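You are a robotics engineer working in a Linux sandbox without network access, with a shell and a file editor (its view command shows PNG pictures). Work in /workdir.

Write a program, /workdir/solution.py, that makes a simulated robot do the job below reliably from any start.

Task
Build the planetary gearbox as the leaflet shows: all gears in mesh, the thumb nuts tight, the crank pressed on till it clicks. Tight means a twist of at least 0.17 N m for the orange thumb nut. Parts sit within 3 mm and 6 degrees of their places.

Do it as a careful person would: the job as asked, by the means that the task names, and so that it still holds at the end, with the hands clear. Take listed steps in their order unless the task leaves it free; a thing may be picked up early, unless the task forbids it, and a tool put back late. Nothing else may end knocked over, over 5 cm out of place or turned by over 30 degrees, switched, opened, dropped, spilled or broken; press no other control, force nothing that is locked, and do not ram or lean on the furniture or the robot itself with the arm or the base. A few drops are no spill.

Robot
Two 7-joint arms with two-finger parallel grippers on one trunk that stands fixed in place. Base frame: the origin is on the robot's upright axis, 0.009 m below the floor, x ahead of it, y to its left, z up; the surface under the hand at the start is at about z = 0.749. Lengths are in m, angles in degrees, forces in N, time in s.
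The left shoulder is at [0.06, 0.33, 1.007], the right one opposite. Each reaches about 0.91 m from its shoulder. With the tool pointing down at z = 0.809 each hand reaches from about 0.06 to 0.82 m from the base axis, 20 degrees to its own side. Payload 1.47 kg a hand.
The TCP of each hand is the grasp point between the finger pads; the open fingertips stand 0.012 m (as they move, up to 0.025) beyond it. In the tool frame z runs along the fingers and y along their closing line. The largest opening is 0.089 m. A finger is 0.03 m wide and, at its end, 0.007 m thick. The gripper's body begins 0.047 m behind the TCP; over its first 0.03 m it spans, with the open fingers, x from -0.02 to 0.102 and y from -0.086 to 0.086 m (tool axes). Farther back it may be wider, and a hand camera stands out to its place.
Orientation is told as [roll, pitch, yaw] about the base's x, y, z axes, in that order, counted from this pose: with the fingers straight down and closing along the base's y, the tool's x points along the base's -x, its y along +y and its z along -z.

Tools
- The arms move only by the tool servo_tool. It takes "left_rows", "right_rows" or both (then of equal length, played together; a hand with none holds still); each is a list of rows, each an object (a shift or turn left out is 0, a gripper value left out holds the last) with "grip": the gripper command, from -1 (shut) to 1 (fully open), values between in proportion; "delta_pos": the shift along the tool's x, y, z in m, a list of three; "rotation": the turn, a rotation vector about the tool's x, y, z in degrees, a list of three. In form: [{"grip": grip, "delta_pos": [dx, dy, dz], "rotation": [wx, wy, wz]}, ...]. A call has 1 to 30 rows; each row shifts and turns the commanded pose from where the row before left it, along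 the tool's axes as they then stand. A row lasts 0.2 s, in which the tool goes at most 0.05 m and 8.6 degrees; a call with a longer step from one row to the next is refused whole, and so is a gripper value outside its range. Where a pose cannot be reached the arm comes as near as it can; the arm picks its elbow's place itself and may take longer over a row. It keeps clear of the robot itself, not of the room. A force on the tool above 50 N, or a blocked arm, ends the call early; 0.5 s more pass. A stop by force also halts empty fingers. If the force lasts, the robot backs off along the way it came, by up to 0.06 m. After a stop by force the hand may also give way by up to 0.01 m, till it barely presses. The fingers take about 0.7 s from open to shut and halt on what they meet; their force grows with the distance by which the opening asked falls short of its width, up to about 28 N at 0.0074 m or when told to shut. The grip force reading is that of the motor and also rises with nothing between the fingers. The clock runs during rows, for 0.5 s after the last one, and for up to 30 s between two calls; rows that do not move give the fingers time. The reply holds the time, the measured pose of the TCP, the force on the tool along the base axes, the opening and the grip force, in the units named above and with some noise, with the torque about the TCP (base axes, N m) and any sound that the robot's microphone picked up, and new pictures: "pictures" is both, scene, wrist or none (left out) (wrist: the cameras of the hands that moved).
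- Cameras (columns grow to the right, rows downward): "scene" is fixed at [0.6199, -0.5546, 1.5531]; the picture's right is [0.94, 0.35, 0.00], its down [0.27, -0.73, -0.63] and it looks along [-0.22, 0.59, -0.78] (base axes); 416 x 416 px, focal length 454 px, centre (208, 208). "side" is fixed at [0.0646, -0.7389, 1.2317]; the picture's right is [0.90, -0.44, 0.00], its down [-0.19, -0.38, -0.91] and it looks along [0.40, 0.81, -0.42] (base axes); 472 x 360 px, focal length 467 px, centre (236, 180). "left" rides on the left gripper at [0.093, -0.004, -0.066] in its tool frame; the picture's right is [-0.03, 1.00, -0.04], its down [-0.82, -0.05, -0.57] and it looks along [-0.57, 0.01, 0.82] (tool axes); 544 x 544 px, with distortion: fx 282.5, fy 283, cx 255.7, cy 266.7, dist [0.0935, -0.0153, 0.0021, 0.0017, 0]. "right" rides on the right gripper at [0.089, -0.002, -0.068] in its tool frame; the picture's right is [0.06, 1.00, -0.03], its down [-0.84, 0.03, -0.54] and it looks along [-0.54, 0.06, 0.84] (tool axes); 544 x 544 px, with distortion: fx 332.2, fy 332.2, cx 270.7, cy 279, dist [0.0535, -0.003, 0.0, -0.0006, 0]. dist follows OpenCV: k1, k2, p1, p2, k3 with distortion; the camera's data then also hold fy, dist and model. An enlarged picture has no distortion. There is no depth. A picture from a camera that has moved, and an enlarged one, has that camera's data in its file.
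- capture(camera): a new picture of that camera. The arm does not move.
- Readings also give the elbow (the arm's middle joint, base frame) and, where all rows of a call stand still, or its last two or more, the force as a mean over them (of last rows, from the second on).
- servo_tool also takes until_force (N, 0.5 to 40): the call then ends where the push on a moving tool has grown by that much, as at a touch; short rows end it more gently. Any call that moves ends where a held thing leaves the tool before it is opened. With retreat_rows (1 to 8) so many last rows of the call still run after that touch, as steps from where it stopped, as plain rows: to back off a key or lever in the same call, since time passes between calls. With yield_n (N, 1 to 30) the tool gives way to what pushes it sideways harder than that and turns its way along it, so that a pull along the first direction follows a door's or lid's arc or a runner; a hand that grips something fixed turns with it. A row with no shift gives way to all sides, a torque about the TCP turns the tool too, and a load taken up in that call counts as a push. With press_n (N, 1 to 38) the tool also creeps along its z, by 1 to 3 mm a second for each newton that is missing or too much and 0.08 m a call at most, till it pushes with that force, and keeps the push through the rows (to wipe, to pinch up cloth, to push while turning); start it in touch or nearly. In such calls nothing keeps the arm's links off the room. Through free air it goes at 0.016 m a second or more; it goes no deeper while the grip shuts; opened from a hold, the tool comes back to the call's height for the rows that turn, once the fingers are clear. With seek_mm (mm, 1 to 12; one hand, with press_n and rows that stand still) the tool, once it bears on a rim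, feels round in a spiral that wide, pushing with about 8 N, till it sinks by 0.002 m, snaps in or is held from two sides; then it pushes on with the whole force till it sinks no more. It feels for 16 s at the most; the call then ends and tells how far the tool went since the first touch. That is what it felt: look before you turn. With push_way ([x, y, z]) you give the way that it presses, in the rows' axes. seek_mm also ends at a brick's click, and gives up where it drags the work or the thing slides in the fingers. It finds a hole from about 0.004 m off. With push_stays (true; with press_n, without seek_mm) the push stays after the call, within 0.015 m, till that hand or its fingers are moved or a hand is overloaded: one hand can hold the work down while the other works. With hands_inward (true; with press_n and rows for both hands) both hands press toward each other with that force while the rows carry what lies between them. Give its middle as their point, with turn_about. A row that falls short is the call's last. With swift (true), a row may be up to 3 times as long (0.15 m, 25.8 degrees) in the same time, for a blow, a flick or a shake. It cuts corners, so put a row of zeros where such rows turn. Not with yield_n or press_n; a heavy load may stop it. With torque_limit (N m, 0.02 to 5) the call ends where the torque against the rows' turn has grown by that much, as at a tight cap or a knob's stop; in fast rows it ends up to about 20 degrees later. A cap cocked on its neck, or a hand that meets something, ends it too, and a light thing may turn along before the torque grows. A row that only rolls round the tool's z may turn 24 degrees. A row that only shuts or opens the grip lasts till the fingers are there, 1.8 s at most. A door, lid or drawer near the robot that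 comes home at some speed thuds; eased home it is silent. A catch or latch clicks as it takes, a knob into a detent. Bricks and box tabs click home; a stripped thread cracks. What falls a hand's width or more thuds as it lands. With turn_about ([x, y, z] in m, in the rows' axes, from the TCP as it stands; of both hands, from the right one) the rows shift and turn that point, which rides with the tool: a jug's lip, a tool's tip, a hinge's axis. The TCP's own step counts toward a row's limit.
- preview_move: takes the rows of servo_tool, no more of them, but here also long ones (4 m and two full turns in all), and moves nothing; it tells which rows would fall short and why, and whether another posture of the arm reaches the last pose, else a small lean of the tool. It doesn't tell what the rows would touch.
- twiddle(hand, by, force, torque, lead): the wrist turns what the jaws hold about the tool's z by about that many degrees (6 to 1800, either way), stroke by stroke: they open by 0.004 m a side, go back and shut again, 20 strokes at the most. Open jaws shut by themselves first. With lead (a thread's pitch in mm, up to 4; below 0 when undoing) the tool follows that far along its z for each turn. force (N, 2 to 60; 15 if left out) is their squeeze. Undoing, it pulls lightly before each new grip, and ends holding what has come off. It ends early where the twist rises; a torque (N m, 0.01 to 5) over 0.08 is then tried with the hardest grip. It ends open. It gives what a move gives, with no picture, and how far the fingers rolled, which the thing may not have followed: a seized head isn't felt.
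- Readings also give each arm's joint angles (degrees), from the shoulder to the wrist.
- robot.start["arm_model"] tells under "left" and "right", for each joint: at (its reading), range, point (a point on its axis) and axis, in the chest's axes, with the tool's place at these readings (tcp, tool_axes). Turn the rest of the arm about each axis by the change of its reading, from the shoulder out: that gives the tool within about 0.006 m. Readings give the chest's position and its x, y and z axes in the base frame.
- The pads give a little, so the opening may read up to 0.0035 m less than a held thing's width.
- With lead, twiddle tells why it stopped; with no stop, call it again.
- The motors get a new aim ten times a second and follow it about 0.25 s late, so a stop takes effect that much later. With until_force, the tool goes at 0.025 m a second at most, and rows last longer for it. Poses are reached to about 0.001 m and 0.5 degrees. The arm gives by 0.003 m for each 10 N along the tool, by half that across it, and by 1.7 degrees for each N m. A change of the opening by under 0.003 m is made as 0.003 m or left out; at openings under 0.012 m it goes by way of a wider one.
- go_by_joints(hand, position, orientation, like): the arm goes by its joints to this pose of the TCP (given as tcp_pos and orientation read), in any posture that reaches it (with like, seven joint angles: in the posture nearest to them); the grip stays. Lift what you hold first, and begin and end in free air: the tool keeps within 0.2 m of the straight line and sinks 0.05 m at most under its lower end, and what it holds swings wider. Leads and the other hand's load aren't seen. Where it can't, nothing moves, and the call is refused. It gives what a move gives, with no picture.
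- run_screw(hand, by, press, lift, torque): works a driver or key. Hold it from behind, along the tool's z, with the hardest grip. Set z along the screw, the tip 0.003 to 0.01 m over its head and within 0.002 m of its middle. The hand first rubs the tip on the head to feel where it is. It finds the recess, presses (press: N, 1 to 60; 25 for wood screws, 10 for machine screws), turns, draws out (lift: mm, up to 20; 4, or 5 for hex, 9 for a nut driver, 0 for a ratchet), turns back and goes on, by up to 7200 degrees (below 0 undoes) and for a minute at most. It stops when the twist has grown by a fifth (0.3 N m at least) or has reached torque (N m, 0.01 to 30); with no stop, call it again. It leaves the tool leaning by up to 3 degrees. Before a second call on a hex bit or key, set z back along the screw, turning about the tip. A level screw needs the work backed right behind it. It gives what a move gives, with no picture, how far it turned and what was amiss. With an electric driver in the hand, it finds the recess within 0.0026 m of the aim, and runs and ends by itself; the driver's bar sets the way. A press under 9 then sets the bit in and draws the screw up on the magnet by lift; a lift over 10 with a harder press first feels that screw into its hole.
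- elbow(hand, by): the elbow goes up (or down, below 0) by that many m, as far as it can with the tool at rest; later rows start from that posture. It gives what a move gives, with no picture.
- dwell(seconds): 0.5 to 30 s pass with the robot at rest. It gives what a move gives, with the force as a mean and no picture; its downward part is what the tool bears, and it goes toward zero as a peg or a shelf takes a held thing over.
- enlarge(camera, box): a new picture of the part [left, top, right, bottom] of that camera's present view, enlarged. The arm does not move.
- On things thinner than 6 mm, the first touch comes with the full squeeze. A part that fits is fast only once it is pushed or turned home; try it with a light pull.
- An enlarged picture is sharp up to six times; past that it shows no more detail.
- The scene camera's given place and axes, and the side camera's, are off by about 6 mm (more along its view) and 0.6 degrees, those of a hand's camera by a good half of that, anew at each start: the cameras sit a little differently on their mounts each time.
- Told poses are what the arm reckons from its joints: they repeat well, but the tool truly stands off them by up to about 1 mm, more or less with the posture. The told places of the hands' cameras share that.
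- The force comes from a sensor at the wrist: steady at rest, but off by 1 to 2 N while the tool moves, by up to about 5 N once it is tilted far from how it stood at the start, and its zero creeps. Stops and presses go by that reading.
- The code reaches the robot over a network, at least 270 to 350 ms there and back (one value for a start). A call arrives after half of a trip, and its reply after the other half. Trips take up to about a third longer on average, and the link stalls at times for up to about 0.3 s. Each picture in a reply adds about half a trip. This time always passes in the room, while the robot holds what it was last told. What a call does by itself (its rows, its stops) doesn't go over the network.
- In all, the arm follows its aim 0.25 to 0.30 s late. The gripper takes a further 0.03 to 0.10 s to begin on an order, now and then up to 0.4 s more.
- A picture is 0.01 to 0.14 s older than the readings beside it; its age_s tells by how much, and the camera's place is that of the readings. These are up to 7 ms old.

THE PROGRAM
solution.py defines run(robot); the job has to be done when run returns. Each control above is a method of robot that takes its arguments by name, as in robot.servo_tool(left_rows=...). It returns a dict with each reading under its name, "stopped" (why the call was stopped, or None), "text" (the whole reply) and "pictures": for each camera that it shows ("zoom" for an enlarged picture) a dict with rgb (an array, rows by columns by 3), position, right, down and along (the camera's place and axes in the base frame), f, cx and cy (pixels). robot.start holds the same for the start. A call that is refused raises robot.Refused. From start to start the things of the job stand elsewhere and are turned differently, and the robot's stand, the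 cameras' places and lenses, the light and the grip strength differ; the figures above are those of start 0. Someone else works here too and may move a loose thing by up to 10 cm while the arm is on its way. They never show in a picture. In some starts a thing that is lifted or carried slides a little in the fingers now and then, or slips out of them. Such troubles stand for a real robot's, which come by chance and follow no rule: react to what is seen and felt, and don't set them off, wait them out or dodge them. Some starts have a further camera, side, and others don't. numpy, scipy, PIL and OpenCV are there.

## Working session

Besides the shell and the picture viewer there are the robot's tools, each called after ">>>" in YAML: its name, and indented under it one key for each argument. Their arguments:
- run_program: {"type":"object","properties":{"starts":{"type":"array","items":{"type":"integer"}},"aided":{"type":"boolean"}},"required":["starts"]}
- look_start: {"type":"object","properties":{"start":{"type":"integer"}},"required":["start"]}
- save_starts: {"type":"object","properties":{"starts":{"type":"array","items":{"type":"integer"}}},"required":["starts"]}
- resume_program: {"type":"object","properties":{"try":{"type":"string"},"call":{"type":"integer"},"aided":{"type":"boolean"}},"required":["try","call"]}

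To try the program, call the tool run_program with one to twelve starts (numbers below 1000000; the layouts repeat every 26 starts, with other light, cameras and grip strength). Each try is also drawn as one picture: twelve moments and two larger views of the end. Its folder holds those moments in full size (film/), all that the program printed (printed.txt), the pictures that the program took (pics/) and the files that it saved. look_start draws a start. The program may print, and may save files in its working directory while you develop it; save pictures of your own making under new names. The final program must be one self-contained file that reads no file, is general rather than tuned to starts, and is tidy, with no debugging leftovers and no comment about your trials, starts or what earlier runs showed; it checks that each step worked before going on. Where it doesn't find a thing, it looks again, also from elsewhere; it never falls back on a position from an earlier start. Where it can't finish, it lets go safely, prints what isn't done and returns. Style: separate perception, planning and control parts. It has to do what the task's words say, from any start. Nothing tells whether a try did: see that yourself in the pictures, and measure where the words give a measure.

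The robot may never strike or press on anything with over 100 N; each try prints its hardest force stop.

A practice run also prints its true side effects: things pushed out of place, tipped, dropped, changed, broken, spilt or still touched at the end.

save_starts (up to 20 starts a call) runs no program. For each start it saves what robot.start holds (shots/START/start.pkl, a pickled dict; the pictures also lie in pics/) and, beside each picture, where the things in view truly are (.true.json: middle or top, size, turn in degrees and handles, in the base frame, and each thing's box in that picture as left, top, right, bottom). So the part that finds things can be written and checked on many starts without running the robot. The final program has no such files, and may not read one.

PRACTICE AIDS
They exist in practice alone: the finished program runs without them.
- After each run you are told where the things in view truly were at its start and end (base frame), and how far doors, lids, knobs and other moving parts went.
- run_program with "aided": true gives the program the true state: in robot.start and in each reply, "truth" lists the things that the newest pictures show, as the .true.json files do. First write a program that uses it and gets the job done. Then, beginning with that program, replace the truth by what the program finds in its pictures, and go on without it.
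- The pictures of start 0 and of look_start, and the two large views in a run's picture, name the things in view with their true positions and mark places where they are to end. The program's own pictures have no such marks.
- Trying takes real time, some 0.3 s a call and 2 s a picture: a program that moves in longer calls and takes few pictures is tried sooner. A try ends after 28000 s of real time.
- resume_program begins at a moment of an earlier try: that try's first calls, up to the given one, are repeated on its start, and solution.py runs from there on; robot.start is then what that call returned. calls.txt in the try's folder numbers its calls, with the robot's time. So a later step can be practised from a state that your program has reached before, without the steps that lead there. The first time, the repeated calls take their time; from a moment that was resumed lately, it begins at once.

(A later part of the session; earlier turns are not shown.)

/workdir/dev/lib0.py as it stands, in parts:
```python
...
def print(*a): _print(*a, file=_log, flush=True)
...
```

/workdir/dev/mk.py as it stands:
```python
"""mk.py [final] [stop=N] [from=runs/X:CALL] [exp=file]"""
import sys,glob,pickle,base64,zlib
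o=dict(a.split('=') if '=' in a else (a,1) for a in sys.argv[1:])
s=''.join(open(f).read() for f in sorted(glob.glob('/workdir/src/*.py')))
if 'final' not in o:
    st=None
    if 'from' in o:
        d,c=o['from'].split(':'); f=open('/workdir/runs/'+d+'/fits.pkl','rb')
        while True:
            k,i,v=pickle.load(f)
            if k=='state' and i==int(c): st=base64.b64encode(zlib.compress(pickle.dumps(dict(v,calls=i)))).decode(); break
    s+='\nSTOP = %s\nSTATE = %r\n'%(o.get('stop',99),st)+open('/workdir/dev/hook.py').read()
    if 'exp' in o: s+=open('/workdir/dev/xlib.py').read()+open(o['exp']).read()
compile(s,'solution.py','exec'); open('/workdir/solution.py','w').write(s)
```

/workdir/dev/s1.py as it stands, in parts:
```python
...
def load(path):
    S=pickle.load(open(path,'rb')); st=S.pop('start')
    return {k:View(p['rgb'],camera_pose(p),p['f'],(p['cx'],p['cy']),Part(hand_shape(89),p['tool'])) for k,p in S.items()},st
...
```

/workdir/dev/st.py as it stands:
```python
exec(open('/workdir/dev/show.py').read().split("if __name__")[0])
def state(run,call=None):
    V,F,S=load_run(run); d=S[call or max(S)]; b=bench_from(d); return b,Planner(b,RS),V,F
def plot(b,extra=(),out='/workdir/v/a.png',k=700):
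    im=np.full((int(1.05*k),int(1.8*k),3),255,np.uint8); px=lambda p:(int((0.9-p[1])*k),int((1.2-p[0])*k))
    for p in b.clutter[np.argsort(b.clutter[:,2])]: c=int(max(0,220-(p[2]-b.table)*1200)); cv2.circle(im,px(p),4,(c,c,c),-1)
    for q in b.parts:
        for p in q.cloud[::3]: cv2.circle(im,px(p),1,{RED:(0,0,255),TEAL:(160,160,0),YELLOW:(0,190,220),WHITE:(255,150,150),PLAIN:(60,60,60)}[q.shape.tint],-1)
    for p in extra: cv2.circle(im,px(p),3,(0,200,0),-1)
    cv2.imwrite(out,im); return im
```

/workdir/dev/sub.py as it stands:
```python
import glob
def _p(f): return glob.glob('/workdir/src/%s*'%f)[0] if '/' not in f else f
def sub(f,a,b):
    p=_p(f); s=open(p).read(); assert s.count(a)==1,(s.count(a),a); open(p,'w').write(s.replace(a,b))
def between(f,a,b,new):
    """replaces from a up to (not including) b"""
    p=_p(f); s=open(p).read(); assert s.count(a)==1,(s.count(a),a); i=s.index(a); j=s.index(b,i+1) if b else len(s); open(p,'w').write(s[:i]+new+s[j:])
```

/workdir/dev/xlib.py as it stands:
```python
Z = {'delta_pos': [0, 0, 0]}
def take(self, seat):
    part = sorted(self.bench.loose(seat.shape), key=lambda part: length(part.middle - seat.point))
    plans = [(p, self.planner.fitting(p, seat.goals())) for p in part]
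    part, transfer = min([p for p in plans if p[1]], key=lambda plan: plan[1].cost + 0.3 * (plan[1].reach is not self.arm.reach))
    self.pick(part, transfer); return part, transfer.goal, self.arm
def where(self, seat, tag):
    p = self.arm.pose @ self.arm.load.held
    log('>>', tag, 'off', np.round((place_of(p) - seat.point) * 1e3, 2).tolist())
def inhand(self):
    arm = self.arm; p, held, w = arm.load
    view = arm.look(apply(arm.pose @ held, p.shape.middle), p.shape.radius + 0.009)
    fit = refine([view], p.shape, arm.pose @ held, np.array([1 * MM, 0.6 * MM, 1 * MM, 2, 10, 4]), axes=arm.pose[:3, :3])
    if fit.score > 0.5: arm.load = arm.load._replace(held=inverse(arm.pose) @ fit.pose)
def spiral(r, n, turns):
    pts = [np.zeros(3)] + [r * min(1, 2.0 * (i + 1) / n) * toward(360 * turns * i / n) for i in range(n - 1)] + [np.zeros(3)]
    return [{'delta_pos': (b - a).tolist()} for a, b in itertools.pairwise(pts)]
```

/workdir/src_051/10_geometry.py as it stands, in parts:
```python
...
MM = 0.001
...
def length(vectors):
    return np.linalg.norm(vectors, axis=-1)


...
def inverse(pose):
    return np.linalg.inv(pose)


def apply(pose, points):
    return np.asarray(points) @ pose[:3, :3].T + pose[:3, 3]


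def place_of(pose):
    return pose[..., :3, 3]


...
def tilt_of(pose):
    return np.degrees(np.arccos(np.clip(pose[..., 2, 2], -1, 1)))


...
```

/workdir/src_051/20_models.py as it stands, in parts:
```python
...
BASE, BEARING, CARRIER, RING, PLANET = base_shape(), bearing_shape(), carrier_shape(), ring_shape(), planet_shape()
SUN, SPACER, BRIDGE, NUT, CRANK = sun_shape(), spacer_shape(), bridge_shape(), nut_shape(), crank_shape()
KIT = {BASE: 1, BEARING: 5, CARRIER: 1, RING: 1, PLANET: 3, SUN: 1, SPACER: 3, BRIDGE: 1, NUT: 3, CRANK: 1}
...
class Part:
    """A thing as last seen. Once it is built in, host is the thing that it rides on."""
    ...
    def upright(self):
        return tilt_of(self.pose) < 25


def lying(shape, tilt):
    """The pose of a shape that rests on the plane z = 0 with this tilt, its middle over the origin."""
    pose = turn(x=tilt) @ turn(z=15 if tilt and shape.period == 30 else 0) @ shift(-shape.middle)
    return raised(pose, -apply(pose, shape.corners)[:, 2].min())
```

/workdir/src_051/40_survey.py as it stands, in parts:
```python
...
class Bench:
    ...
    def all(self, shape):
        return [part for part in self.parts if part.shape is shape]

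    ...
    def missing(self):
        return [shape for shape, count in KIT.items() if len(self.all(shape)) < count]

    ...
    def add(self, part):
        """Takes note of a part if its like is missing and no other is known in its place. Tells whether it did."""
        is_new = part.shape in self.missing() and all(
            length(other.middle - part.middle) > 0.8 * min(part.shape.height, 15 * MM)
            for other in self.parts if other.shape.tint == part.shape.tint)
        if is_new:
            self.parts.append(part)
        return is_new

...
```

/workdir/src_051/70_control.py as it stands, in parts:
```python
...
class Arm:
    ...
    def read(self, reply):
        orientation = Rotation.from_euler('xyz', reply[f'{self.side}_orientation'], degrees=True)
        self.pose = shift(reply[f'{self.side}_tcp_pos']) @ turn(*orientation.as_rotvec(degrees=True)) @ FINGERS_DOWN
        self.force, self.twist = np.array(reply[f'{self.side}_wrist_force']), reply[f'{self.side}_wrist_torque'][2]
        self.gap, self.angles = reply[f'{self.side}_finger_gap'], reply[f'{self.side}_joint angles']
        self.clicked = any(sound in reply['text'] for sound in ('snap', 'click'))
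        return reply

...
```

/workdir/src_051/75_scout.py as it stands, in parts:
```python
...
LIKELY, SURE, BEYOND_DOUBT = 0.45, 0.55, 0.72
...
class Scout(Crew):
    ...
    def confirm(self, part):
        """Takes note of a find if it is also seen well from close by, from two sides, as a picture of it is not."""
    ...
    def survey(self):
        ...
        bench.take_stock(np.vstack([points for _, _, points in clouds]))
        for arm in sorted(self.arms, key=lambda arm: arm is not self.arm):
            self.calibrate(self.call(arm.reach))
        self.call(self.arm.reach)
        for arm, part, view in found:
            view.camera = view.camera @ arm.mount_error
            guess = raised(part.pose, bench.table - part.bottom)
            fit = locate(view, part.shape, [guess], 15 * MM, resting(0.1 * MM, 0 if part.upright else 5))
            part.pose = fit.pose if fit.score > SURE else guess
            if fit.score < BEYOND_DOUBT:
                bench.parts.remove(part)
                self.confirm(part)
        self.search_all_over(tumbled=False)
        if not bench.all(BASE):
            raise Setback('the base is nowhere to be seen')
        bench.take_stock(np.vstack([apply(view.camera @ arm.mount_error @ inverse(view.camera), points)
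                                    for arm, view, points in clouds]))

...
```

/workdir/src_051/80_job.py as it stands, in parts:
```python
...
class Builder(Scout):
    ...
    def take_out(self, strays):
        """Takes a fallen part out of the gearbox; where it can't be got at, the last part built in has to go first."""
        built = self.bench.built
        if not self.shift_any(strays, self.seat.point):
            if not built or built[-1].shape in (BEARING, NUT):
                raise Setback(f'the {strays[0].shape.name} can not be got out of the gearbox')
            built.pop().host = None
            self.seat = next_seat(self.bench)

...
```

```bash
cd /workdir && cat src/30_fit.py
```

```text
# ----------------------------------------------------------------------------------------------------------------
# Perception: fitting a model's outline to the edges in a picture
# ----------------------------------------------------------------------------------------------------------------

Outline = namedtuple('Outline', 'points normals tints')
Fit = namedtuple('Fit', 'pose score')


class View:
    """A picture without distortion. camera is its pose; hand is the gripper as it stands in the picture."""

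    def __init__(self, rgb, camera, focal, centre, hand):
        self.camera, self.focal, self.centre, self.hand = camera, focal, np.asarray(centre) - 0.5, hand
        self.rgb = cv2.GaussianBlur(np.asarray(rgb, np.float32), (0, 0), 0.8)
        self.size = np.array(self.rgb.shape[1::-1])

    @property
    def eye(self):
        return place_of(self.camera)

    def local(self, points):
        return (points - self.eye) @ self.camera[:3, :3]

    def project(self, points):
        local = self.local(points)
        return self.centre + self.focal * local[..., :2] / np.maximum(local[..., 2:], 1e-6)

    def rays(self, pixels):
        return unit(np.c_[(pixels - self.centre) / self.focal, np.ones(len(pixels))] @ self.camera[:3, :3].T)

    def pixel_size(self, points):
        return np.maximum(self.local(points)[..., 2], 0.02) / self.focal

    def apparent_move(self, shape, before, after):
        """How far a shape's corners go across the view, on average, between two poses."""
        first, last = (self.project(apply(pose, shape.corners)) for pose in (before, after))
        return length(last - first).mean() * self.pixel_size(apply(before, shape.middle))

    def frames(self, points, margin=3):
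        pixels = self.project(points)
        return np.all((pixels > margin) & (pixels < self.size - 1 - margin), axis=-1)


def tint_strength(rgb, tint):
    red, green, blue = rgb[..., 0], rgb[..., 1], rgb[..., 2]
    if tint == RED:
        return (red - green - 0.6 * np.abs(green - blue)) / (red + green + 20) * 1.5
    if tint == TEAL:
        return (np.minimum(green, 1.3 * blue) - red) / (red + green + 20)
    if tint == YELLOW:
        return (np.minimum(green, red) - blue - np.maximum(0.7 * red - green, 0)) / (green + blue + 20)
    return np.log((rgb.min(axis=-1) if tint == WHITE else rgb.mean(axis=-1)) + 15)


def hidden(eye, points, things, tints=None, slack=1.2 * MM):
    """Which points lie behind one of the things, or, given their tints, before a solid of the same colour."""
    result = np.zeros(len(points), bool)
    distances = length(points - eye)
    for thing in things:
        origin = apply(inverse(thing.pose), eye)
        rays = unit(points - eye) @ thing.pose[:3, :3]
        offsets = thing.shape.middles - origin
        near = (offsets ** 2).sum(axis=1) - (rays @ offsets.T) ** 2 < thing.shape.radii ** 2
        for index in np.flatnonzero(near.any(axis=0)):
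            solid, which = thing.shape.solids[index], np.flatnonzero(near[:, index] & ~result)
            slope = rays[which] @ solid.faces[:, :3].T + 1e-12
            reach = -(solid.faces[:, :3] @ origin + solid.faces[:, 3]) / slope
            enter = np.where(slope < 0, reach, 0).max(axis=1)
            matters = enter < distances[which] - slack
            if tints is not None and solid.tint != PLAIN:
                matters |= tints[which] == solid.tint
            result[which] = matters & (enter < np.where(slope > 0, reach, np.inf).min(axis=1))
    return result


def silhouette(view, shape, pose, spacing):
    starts, ends, tints = [], [], []
    for solid in shape.solids:
        corners = apply(pose, solid.corners)
        order = cv2.convexHull(view.project(corners).astype(np.float32), returnPoints=False)[:, 0]
        starts.append(corners[order])
        ends.append(corners[np.r_[order[1:], order[0]]])
        tints += [solid.tint] * len(order)
    starts, ends = np.vstack(starts), np.vstack(ends)
    walked = np.r_[0, np.cumsum(length(ends - starts))]
    stations = np.arange(spacing / 2, walked[-1], spacing)
    edge = np.searchsorted(walked, stations) - 1
    share = (stations - walked[edge]) / np.diff(walked)[edge]
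    along = unit(view.project(ends[edge]) - view.project(starts[edge]))
    return Outline(starts[edge] + (ends - starts)[edge] * share[:, None], along[:, ::-1] * [1, -1],
                   np.array(tints)[edge])


def circle_outline(view, circle, pose, spacing):
    angles = np.linspace(0, 2 * np.pi, max(12, int(2 * np.pi * circle.radius * MM / spacing)), endpoint=False)
    radial = np.c_[np.cos(angles), np.sin(angles), 0 * angles]
    points = apply(pose, (radial * circle.radius + [*circle.at, circle.z]) * MM)
    pixels = view.project(points)
    along = unit(np.roll(pixels, -1, axis=0) - np.roll(pixels, 1, axis=0))
    seen = unit(view.eye - points) @ pose[:3, 2] * circle.facing > 0.2
    normals = along[:, ::-1] * [-1, 1] * circle.outward * circle.facing
    return Outline(points[seen], normals[seen], np.full(seen.sum(), circle.tint))


def outline(view, shape, pose, others=(), coarseness=1.0):
    """The points of a shape's outline that the view should show, with their outward normals in the picture."""
    eye, pixel = view.eye, view.pixel_size(apply(pose, shape.middle))
    spacing = coarseness * max(1.5 * pixel, 0.3 * MM + shape.radius / 70)
    things = [view.hand, Part(shape, pose), *others]
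    rim = silhouette(view, shape, pose, spacing)
    beside = rim.points + max(1.5 * pixel, 0.3 * MM) * rim.normals @ view.camera[:3, :2].T
    pieces = [rim] + [circle_outline(view, circle, pose, spacing) for circle in shape.circles]
    points, normals, tints = (np.concatenate(column) for column in zip(*pieces))
    covered = np.r_[hidden(eye, beside, things, rim.tints), hidden(eye, points[len(beside):], things, slack=2 * MM)]
    keep = view.frames(points) & ~covered
    return Outline(points[keep], normals[keep], tints[keep])


def search(view, shape, guesses, radius, others=()):
    """The guessed poses, each slid level by up to radius to where it suits the picture best; the best first."""
    pixel = view.pixel_size(apply(guesses[0], shape.middle))
    shrink = max(1.0, (0.25 * MM + max(shape.radius / 120, radius / 60)) / pixel)
    small = cv2.resize(view.rgb, None, fx=1 / shrink, fy=1 / shrink, interpolation=cv2.INTER_AREA)
    span = int(np.ceil(radius / pixel / shrink))
    windows, fits, longest = {}, [], 10
    for tint in {piece.tint for piece in (*shape.solids, *shape.circles)}:
        strength = cv2.GaussianBlur(tint_strength(small, tint), (0, 0), 0.8)
        fall = -np.dstack(np.gradient(strength)[::-1])
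        fall /= length(fall)[..., None] + 0.03
        fall = np.pad(fall, ((span + 1, span + 1), (span + 1, span + 1), (0, 0)))
        windows[tint] = np.lib.stride_tricks.sliding_window_view(fall, (2 * span + 1,) * 2, axis=(0, 1))
    for pose in guesses:
        edges = outline(view, shape, pose, others, coarseness=2)
        cells = np.round((view.project(edges.points) + 0.5) / shrink + 0.5).astype(int)
        total = np.zeros((2 * span + 1,) * 2)
        for tint, window in windows.items():
            mine = edges.tints == tint
            match = np.einsum('nkij,nk->nij', window[cells[mine, 1], cells[mine, 0]],
                              edges.normals[mine].astype(np.float32))
            total += (np.abs(match) if tint == PLAIN else np.maximum(match, -0.5 * match * (tint == WHITE))).sum(0)
        row, column = np.unravel_index(total.argmax(), total.shape)
        middle = apply(pose, shape.middle)
        ray = view.rays(view.project(middle[None]) + shrink * np.array([column - span, row - span]))[0]
        moved = view.eye + ray * (middle[2] - view.camera[2, 3]) / min(ray[2], -0.05)
        fits.append(Fit(shift(moved - middle) @ pose if total.any() else pose, total.max() - 0.2 * len(cells)))
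        longest = max(longest, len(cells))
    return sorted((Fit(pose, evidence / longest) for pose, evidence in fits), key=lambda fit: -fit.score)


def edge_profiles(view, edges, span):
    """How strong an edge of the right colour lies at each pixel step along each outline point's normal."""
    steps = np.arange(-span - 3, span + 4)
    lines = view.project(edges.points)[:, None] + edges.normals[:, None] * steps[:, None]
    across = edges.normals[:, None, ::-1] * [1, -1]
    colours = sum(cv2.remap(view.rgb, (lines + side * across).astype(np.float32), None, cv2.INTER_LINEAR,
                            borderMode=cv2.BORDER_REPLICATE) for side in (-1, 0, 1)) / 3
    inner, outer = colours[:, 2:-4], colours[:, 4:-2]
    profiles = length(inner - outer) / (colours.mean(axis=(1, 2))[:, None] + 25)
    for tint in set(edges.tints) - {PLAIN}:
        mine = edges.tints == tint
        strength = tint_strength(colours[mine], tint)
        fall = strength[:, 1:-5] - strength[:, 5:-1]
        profiles[mine] *= np.clip(fall / 0.12, 0.4 if tint == WHITE else 0.0, 1.0)
    return profiles


def nearest_edges(profiles, expected, width):
    """For each profile the place and strength of its best peak near the expected step."""
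    before, here, after = profiles[:, :-2], profiles[:, 1:-1], profiles[:, 2:]
    steps = np.arange(here.shape[1]) - here.shape[1] // 2
    places = steps + np.clip((after - before) / (2 * (2 * here - before - after) + 1e-9), -0.5, 0.5)
    peaks = np.where((here >= before) & (here > after), here, 0)
    best = (peaks / (peaks + 0.3) * np.exp(-0.5 * ((places - expected[:, None]) / width) ** 2)).argmax(axis=1)
    rows = np.arange(len(best))
    return places[rows, best], peaks[rows, best]


def refine(views, shape, pose, spread, prior=None, axes=None, others=(), radius=1.5 * MM):
    """Pulls a pose onto the edges in the views. spread is how far it may differ from the prior: three shifts and
    three turns, along and about axes. The score is the share of the outline that then lies on an edge."""
    prior = pose if prior is None else prior
    axes = np.eye(3) if axes is None else axes
    spread = np.r_[spread[:3], np.radians(spread[3:])] + 1e-7
    score, leeway = 0.0, max(0.3 * MM, shape.radius / 130)
    for radii in ((radius, radius, radius / 2), (radius / 2, 0.4 * MM, 0.25 * MM, 0.25 * MM)):
        sights = []
        for view in views:
            edges = outline(view, shape, pose, others)
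            if len(edges.points) >= 12:
                pixel = view.pixel_size(apply(pose, shape.middle))
                profiles = edge_profiles(view, edges, int(2 * radii[0] / pixel) + 4)
                sights.append((view, apply(inverse(pose), edges.points), edges, pixel, profiles))
        if not sights:
            return Fit(pose, 0.0)
        for width in radii:
            middle = apply(pose, shape.middle)
            drift = np.r_[(middle - apply(prior, shape.middle)) @ axes,
                          np.radians(turn_of(pose @ inverse(prior))) @ axes]
            rows, wanted, matched = [np.diag(1 / spread)], [-drift / spread], []
            for view, model, edges, pixel, profiles in sights:
                points = apply(pose, model)
                now = ((view.project(points) - view.project(edges.points)) * edges.normals).sum(axis=1)
                tolerance = max(width / pixel, 1.0)
                found, strength = nearest_edges(profiles, now, tolerance)
                miss = found - now
                local = view.local(points)
                pull = np.c_[edges.normals, -(edges.normals * local[:, :2]).sum(axis=1) / local[:, 2]]
                pull = pull * (view.focal / local[:, 2:]) @ view.camera[:3, :3].T
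                trust = strength ** 2 / (strength ** 2 + 0.08 ** 2) / (1 + (2 * miss / tolerance) ** 2) ** 2
                weight = np.sqrt(trust * min(1.0, 60 / len(miss))) / max(0.4, 0.1 * MM / pixel)
                rows.append(np.c_[pull @ axes, np.cross(points - middle, pull) @ axes] * weight[:, None])
                wanted.append(miss * weight)
                matched.append((strength > 0.05) & (np.abs(miss) * pixel < max(0.9 * pixel, leeway)))
            step = np.linalg.lstsq(np.vstack(rows), np.concatenate(wanted), rcond=None)[0]
            pose = shift(middle + axes @ step[:3]) @ turn(*np.degrees(axes @ step[3:])) @ shift(-middle) @ pose
            score = np.concatenate(matched).mean()
    return Fit(pose, score)


def resting(height_spread, tilt_spread=0.0):
    """The spread of a thing that rests on something level."""
    return np.array([0.05, 0.05, height_spread, tilt_spread, tilt_spread, 30])


def all_turns(shape, pose):
    """The pose turned about the upright through its middle, in steps that divide the pitch of any teeth."""
    period = shape.period if abs(pose[2, 2]) > 0.99 else 360
    middle = apply(pose, shape.middle)
    return [shift(middle) @ turn(z=angle) @ shift(-middle) @ pose
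            for angle in np.arange(0, max(period, 1), 10 / 3 if shape.radius > 0.04 else 7.5)]


def all_attitudes(shape, middle):
    """Poses of a shape round a point, turned every way that it could fall; a wide part doesn't turn over."""
    wide = shape.radius > 0.04
    step, poses = 9 if wide else 18, []
    for tilt in range(0, (36 if wide else 90 if shape in TWO_FACED else 180) + 1, step):
        sides = np.linspace(0, 360, max(1, round(360 / step * np.sin(np.radians(tilt)))), endpoint=False)
        spins = range(0, max(shape.period, 1), 20 if shape is CRANK else 5 if wide else 10)
        poses += [shift(middle) @ turn(*tilt * toward(side)) @ turn(z=spin) @ shift(-shape.middle)
                  for side, spin in itertools.product(sides, spins)]
    return poses


def right_way_up(shape, pose):
    """The pose, turned over if it points down and the shape is the same at both ends."""
    turned_over = pose @ shift(2 * shape.middle) @ turn(x=180)
    return turned_over if shape in TWO_FACED and pose[2, 2] < 0 else pose


def nearest_alike(shape, pose, earlier):
    """Of the poses in which the shape looks the same, the one nearest to an earlier pose."""
    turned_by = yaw_of(inverse(earlier) @ pose)
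    return pose @ turn(z=(wrap(turned_by, shape.period) if shape.period else 0) - turned_by)


def locate(view, shape, guesses, radius, spread, others=()):
    """The best fit of a shape within radius of any of the guessed poses."""
    pairs = [(rough, refine([view], shape, rough.pose, spread, others=others))
             for rough in search(view, shape, guesses, radius, others)[:2]]
    return max(pairs, key=lambda pair: 3 * pair[0].score + pair[1].score)[1]


def locate_nearby(view, part, others):
    """The fit of a part whose place is nearly known. Glints can look like its edges, so a nearer fit is preferred."""
    spread = np.array([1 * MM, 1 * MM, 0, 0, 0, 0])
    fits = [locate(view, part.shape, [part.pose], radius * MM, spread, others) for radius in (0.5, 1.2, 2.5)]
    return max(fits, key=lambda fit: fit.score - length(place_of(fit.pose) - place_of(part.pose)) / (25 * MM))
```

```bash
cd /workdir && grep -n "thumb nut" runs/051_start107/log.txt | head -32 | cut -c1-130; sed -n '/^class PlanView/,/^def likely_places/p' src/40_survey.py
```

```text
20:13/22   fit [13] thumb nut (350.2 -16.2 -4.1 y10.6 t0.0) d [-0.8 -0.7 -4.1] dy10.6 s0.98
25:14/22   fit [14] thumb nut (325.0 256.8 -0.4 y15.9 t0.0) d [ 2.5 -2.2 -0.4] dy-14.1 s0.13
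27:15/22   fit [15] thumb nut (308.9 145.7 -0.1 y4.2 t0.0) d [ 2.9 -2.3 -0.1] dy4.2 s0.12
30:16/22   fit [16] thumb nut (296.1 24.4 -0.5 y15.7 t0.0) d [ 3.6 -0.6 -0.5] dy-14.3 s0.14
53:35/47   fit [35] thumb nut (543.9 446.8 -1.7 y26.5 t0.0) d [-2.1  4.8 -1.7] dy-3.5 s0.17
64:43/58   fit [43] thumb nut (553.1 446.1 -0.4 y0.1 t0.0) d [ 2.6  4.1 -0.4] dy0.1 s0.17
67:44/58   fit [44] thumb nut (499.4 446.8 -7.6 y8.1 t0.0) d [ 2.9  3.3 -7.6] dy8.1 s0.17
69:45/58   fit [45] thumb nut (326.4 647.3 -3.4 y14.0 t0.0) d [-6.6 14.8 -3.4] dy14.0 s0.15
91:57/73   fit [57] thumb nut (552.6 -226.8 0.5 y17.2 t0.0) d [0.6 7.7 0.5] dy-12.8 s0.15
97:58/73   fit [58] thumb nut (352.0 -26.3 -18.0 y10.6 t0.0) d [ -5.    7.2 -18. ] dy10.6 s0.98
99:59/73   fit [59] thumb nut (336.6 -247.9 -0.1 y19.4 t0.0) d [ 0.6  4.6 -0.1] dy-10.6 s0.13
102:60/73   fit [60] thumb nut (300.9 -80.8 -17.4 y8.8 t0.0) d [ -6.6   3.7 -17.4] dy8.8 s0.97
107:61/73   fit [61] thumb nut (303.3 4.9 -0.1 y14.8 t0.0) d [ 3.3  0.9 -0.1] dy14.8 s0.11
204:144/240   fit [13] thumb nut (351.4 -18.3 -0.0 y11.0 t0.0) d [ 1.2 -2.1 -0. ] dy0.3 s0.98
215:144/240   fit [58] thumb nut (350.8 -19.1 -0.0 y10.3 t0.0) d [-1.2  7.2 -0. ] dy-0.2 s0.95
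216:144/240   fit [60] thumb nut (299.7 -73.2 -0.0 y8.7 t0.0) d [-1.2  7.7 -0. ] dy-0.1 s0.96
1159:677/1169 PLACE seat:thumb nut[521.6  23.7  65.3] None
1160:677/1169 FETCH seat:thumb nut[521.6  23.7  65.3]
1161:677/1169 PICK thumb nut(299.7 -73.2 -0.0 y8.7 t0.0) T(L c0.9 open38 goal(521.6 23.7 65.3 y18.7 t0.0)) (299.7 -73.2 -0.0 y8.7 
1162:677/1169 FIND_PART thumb nut(299.7 -73.2 -0.0 y8.7 t0.0) (299.7 -73.2 29.1 y-126.3 t0.0)
1164:679/1172 CHECK_PLACE  thumb nut(299.7 -73.2 -0.0 y8.7 t0.0)
1165:679/1172   fit [679] thumb nut (300.2 -72.4 -0.1 y9.0 t0.0) d [ 0.5  0.7 -0. ] dy0.3 s1.00
1171:684/1179   fit [684] thumb nut (300.4 -72.0 -0.1 y8.9 t0.2) d [ 0.2  0.4 -0. ] dy-0.1 s0.96
1172:684/1179 INSERT seat:thumb nut[521.6  23.7  65.3] 18.7072
1175:686/1183   fit [686] thumb nut (522.1 23.8 104.9 y18.7 t0.2) d [-0.   0.3  0.1] dy0.0 s0.95
1178:687/1183 FIND_PIN seat:thumb nut[520.2  24.6  65.3]
1188:692/1193 SCREW_ON thumb nut(521.4 24.6 71.1 y18.8 t0.2) seat:thumb nut[521.4  24.2  65.3] (521.4 24.6 100.2 y-116.2 t0.0)
1219:721/1272 INSPECT thumb nut(522.4 24.3 65.4 y24.1 t0.1)
1221:724/1274   fit [722, 724] thumb nut (522.5 24.3 65.0 y25.3 t0.3) d [ 0.2  0.3 -0.4] dy1.2 s0.99
1222:724/1274   fit [722, 724] thumb nut (522.5 24.3 65.0 y25.3 t0.3) d [-0.1 -0.3  1.6] dy1.2 s0.99
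1223:724/1274   fit [722, 724] thumb nut (522.5 24.3 65.0 y25.3 t0.4) d [ 0.3  0.6 -2.4] dy1.2 s0.99
1227:727/1277 SEATED thumb nut [ 0.8 -0.5 -0.3] t0.3
class PlanView:
    """A view redrawn as seen from straight above the bench."""

    def __init__(self, view, table):
        xs, ys = (np.arange(BENCH_LOW[axis], BENCH_HIGH[axis], CELL) for axis in (0, 1))
        self.view = view
        self.points = np.stack(np.broadcast_arrays(xs[:, None], ys[None], table + 10 * MM), axis=-1)
        self.pixels = view.project(self.points).astype(np.float32)
        self.rgb = cv2.remap(view.rgb, self.pixels, None, cv2.INTER_LINEAR, borderMode=cv2.BORDER_REFLECT)

    def open_cells(self, known):
        """The cells that are in view and covered neither by the hand nor by one of the known things."""
        covered = cv2.dilate(cover(self.view, known), np.ones((9, 9))) | hand_mask(self.view)
        return cv2.remap(1 - covered, self.pixels, None, cv2.INTER_NEAREST)

    def dark_disc(self, radius, seen):
        """Where a disc of this radius is most evenly darker than what lies round it, if anywhere."""
        light = cv2.GaussianBlur(tint_strength(self.rgb, PLAIN), (0, 0), 1)
        light[seen == 0], votes = np.nan, 0.0
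        for angle in range(0, 360, 10):
            inner, outer = (np.roll(light, -np.round(polar(radius + step, angle) / CELL).astype(int), (0, 1))
                            for step in (-8 * MM, 14 * MM))
            votes = votes + np.nan_to_num(np.clip((outer - inner) / 0.3, -1, 1)) / 36
        votes = cv2.GaussianBlur(votes, (0, 0), 2)
        best = np.unravel_index(votes.argmax(), votes.shape)
        return [Patch(PLAIN, self.points[best], radius)] if votes[best] > 0.35 else []

    def tinted(self, tint, seen):
        """The patches that have clearly more of a tint than what lies round them."""
        strength = tint_strength(self.rgb, tint)
        offset = 3 if tint == WHITE else -1
        background = cv2.medianBlur(np.uint8(np.clip((strength - offset) * 90, 0, 255)), 71) / 90 + offset
        mask = seen & (strength - background > CONTRAST[tint])
        if tint == WHITE:
            mask &= tint_strength(self.rgb, PLAIN) - strength < 0.2
        mask = cv2.morphologyEx(mask, cv2.MORPH_CLOSE, np.ones((3, 3)))
        contours = cv2.findContours(mask, cv2.RETR_EXTERNAL, cv2.CHAIN_APPROX_SIMPLE)[0]
        circles = [cv2.minEnclosingCircle(contour) for contour in contours
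                   if cv2.contourArea(cv2.convexHull(contour)) * CELL ** 2 > 40 * MM ** 2]
        return [Patch(tint, self.points[round(row), round(column)], radius * CELL)
                for (column, row), radius in circles]

    def patches(self, tint, known):
        seen = self.open_cells(known)
        return self.dark_disc(BASE.footprint, seen) if tint == PLAIN else self.tinted(tint, seen)


def could_be(patch, shape):
    return patch.tint == shape.tint and 0.55 * shape.footprint < patch.radius < 2.2 * shape.radius


def identify(view, patch, shapes, floor, tumbled, others=()):
    """Which of the shapes suits a patch best, and its fit. A tumbled part may lie any way up; which way is told by
    its outline and by its having to rest on the floor."""
    options = []
    for shape in shapes:
        for tilt in (0, *(RESTS.get(shape, ()) if tumbled or shape is CRANK else ())):
            guesses = all_turns(shape, shift([*patch.middle[:2], floor]) @ lying(shape, tilt))
            radius = abs(patch.radius - shape.footprint) + 0.2 * shape.radius + 8 * MM
            fit = locate(view, shape, guesses, radius, resting(4 * MM, 5 if tilt else 0), others)
            afloat = max(abs(Part(shape, fit.pose).bottom - floor) - 2 * MM, 0) * tumbled
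            options.append((fit.score - tilt_of(fit.pose) / 2000 - afloat / (25 * MM), shape, fit))
    return max(options, key=lambda option: option[0])[1:]


def likely_places(views, shape, known, base):
```

```bash
cd /workdir && python3 - <<'E'
exec(open('/workdir/dev/sub.py').read())
sub('20','''        return tilt_of(self.pose) < 25

''','''        return tilt_of(self.pose) < 25

    def clashes_with(self, other):
        """Whether this part would be in much the same place as another."""
        points = apply(inverse(other.pose), self.cloud)
        outside = [(points @ solid.faces[:, :3].T + solid.faces[:, 3]).max(axis=1) for solid in other.shape.solids]
        return (np.mean(np.min(outside, axis=0) < -1 * MM) > 0.2
                or length(other.middle - self.middle) < 0.8 * min(self.shape.height, 15 * MM))

''')
sub('40','''        is_new = part.shape in self.missing() and all(
            length(other.middle - part.middle) > 0.8 * min(part.shape.height, 15 * MM)
            for other in self.parts if other.shape.tint == part.shape.tint)
''','''        is_new = part.shape in self.missing() and not any(
            part.clashes_with(other) for other in self.parts if other.shape.tint == part.shape.tint)
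''')
sub('75','''            part.pose = fit.pose if fit.score > SURE else guess
            if fit.score < BEYOND_DOUBT:
                bench.parts.remove(part)
                self.confirm(part)''','''            part.pose = fit.pose if fit.score > SURE else guess
            bench.parts.remove(part)
            if fit.score < BEYOND_DOUBT:
                self.confirm(part)
            else:
                bench.add(part)''')
sub('80','''            if not built or built[-1].shape in (BEARING, NUT):
                raise''','''            if not built or built[-1].shape in (BEARING, NUT):
                self.bench.parts.remove(strays[0])
                raise''')
E
cat > /tmp/t.py <<'E'
exec(open('/workdir/dev/st.py').read())
import os
by={s.name:s for s in KIT}
def share(p,o):
    pts=apply(inverse(o.pose),p.cloud); return np.mean(np.min([(pts@s.faces[:,:3].T+s.faces[:,3]).max(axis=1) for s in o.shape.solids],axis=0)<-1*MM)
worst={}
for r in sorted(os.listdir('/workdir/runs')):
    if r<'036' or not os.path.exists(f'/workdir/runs/{r}/fits.pkl'): continue
    f=open(f'/workdir/runs/{r}/fits.pkl','rb')
    while True:
        try: k,i,v=pickle.load(f)
        except Exception: break
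        if k=='fit' and len(i)>=2 and v['score']>0.5 and v['shape'] in by:
            p=Part(by[v['shape']],v['pose']); s=max([share(p,Part(by[n],q)) for n,q in v['others'] if n in by and by[n].tint==p.shape.tint and length(place_of(q)-place_of(p.pose))<0.08]+[0])
            if s>0.1: worst[(r,i[-1],v['shape'])]=(round(s,2),round(v['score'],2),len(i))
for k,v in list(worst.items())[:30]: print(k,*v)
print(len(worst))
E
timeout 550 python3 /tmp/t.py
```

```text
('048_start61', 153, 'bearing') 0.13 0.78 2
('051_start107', 796, 'thumb nut') 0.18 0.67 3
2
```

```bash
cd /workdir && W=150 dev/L 051_120 192 201 "." | cut -c1-150; echo; W=150 dev/L 051_146 201 208 "." | cut -c1-150;  echo; W=150 dev/L 051_104 374 380 "fit|uf4|SETB| 1 " | cut -c1-150; echo; W=150 dev/L 051_109 332 338 "fit|uf4|SETB| 1 " | cut -c1-150
```

```text
192 l 7 [714.2 291. 98.4] [-0.3 0. 174.6] F [-0.1 0. 0.6] g15.7
193 CHECK_PLACE planet carrier(737.7 283.0 -0.0 y54.6 t0.0)
193 fit planet carrier (738.5 282.6 -0.2 y54.5 t0.0) d [0.8 -0.3 -0.2] dy-0.1 s1.00
194 l 1 [713.2 290.2 96.9] [-0.3 0. 174.6] F [-0.4 0. 0.8] g34.6
195 l 2 [705.7 285.5 58.3] [0.2 0. 174.5] F [-0.3 0.1 0.7] g34.6
196 l 7 uf4 [705.7 286. 26.6] [0.2 0. 174.6] F [-0.3 0.2 1.] g34.6
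197 l 1 [705.8 286.1 26.9] [0.2 0. 174.6] F [-0.3 0.1 0.9] g0.0
198 l 1 [705.8 286.1 26.9] [0.2 0. 174.6] F [-0.2 0.3 0.9] g33.9
199 l 2 [705.7 285.9 42.2] [0.2 0. 174.6] F [-0.2 0.2 0.7] g33.9
199 SETBACK the planet carrier is not between the fingers as planned
199 SEARCH
199 LOOK_ROUND [0.7 0.3 0.7] 0.1500 ((110, 0), (0, 0), (0, 20), (-110, 0))
200 l 19 [688.3 341.3 249.8] [0.1 -0.1 -53.8] F [-0.4 0.6 0.5] g33.9

201 CHECK_PLACE bearing(397.8 70.3 -0.0 y8.5 t0.0)
201 fit bearing (398.1 69.7 0.0 y13.6 t0.0) d [0.3 -0.6 0.] dy0.0 s0.99
202 l 1 [372.5 20.1 103.9] [-0.1 0. -111.6] F [0.5 -0.3 -0.6] g36.0
203 l 3 [398.3 70.3 46.6] [-0.2 0. -111.6] F [0.2 -0.5 -0.6] g36.0
204 l 5 uf4 [398.1 69.2 26.8] [-0.1 0.1 -111.7] F [0.3 -0.3 -0.6] g36.0
205 l 1 [397.9 70. 27.2] [-0.1 0. -111.6] F [0.4 -0.2 -0.6] g0.0
206 l 1 [397.9 70. 27.1] [-0.1 0. -111.6] F [0.2 -0.2 -0.6] g36.0
207 l 2 [398.5 69.6 42.2] [0. 0. -111.7] F [-0.1 -0.4 -0.5] g36.0
207 SETBACK the bearing is not between the fingers as planned
207 SEARCH
207 LOOK_ROUND [0.4 0.1 0.7] 0.1500 ((110, 0), (0, 0), (0, 20), (-110, 0))
208 l 6 [416.7 148.4 249.4] [0.2 -0.1 -107.5] F [0.3 -0.2 -0.5] g36.0

374 fit sun gear (338.3 -303.1 0.0 y14.6 t0.0) d [-1.6 0. 0.] dy0.0 s0.92
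375 r 1 [304.2 -304.8 119.1] [-0.2 0.1 -165.4] F [-1.2 0.3 0.6] g29.6
378 r 1 [338. -302.5 44.7] [-0.2 0.2 -165.4] F [-1. 0.3 0.] g0.0
379 r 1 [338. -302.5 44.7] [-0.2 0.1 -165.4] F [-1.2 0.1 0.1] g29.9
380 SETBACK the sun gear is not between the fingers as planned

332 fit planet gear (436.1 -198.9 0.0 y-2.1 t0.0) d [-1. 0.4 0.] dy0.1 s0.93
333 l 1 [389.1 -198.3 107.1] [0.1 0.2 177.9] F [-0.3 0.4 -0.5] g31.4
336 l 1 [436. -198.6 43.2] [0. 0. 177.9] F [-0.5 0.3 -0.1] g0.0
337 l 1 [436. -198.6 43.1] [0. 0. 177.9] F [-0.4 0.4 -0.3] g31.8
338 SETBACK the planet gear is not between the fingers as planned
```

```bash
cd /workdir && sed -i 's/<-1\*MM/<-0.5*MM/; s/if s>0.1: worst\[(r,i\[-1\],v\[.shape.\])\]/if s>0.06: worst[(r,i[-1],v["shape"],round(s,2) if "107" in r else 0)]/' /tmp/t.py && timeout 550 python3 /tmp/t.py | tail -14
```

```text
('048_start61', 153, 'bearing', 0) 0.22 0.78 2
('051_start107', 148, 'bearing', np.float64(0.12)) 0.12 0.89 2
('051_start107', 796, 'thumb nut', np.float64(0.12)) 0.12 0.55 3
('051_start107', 796, 'thumb nut', np.float64(0.11)) 0.11 0.53 3
('051_start107', 796, 'thumb nut', np.float64(0.22)) 0.22 0.67 3
5
```

```bash
cd /workdir && python3 - <<'E'
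exec(open('/workdir/dev/sub.py').read())
sub('20',"< -1 * MM) > 0.2\n","< -1 * MM) > 0.1\n")
E
python3 dev/mk.py && cp -r src src_052
```

```text
(no output)
```

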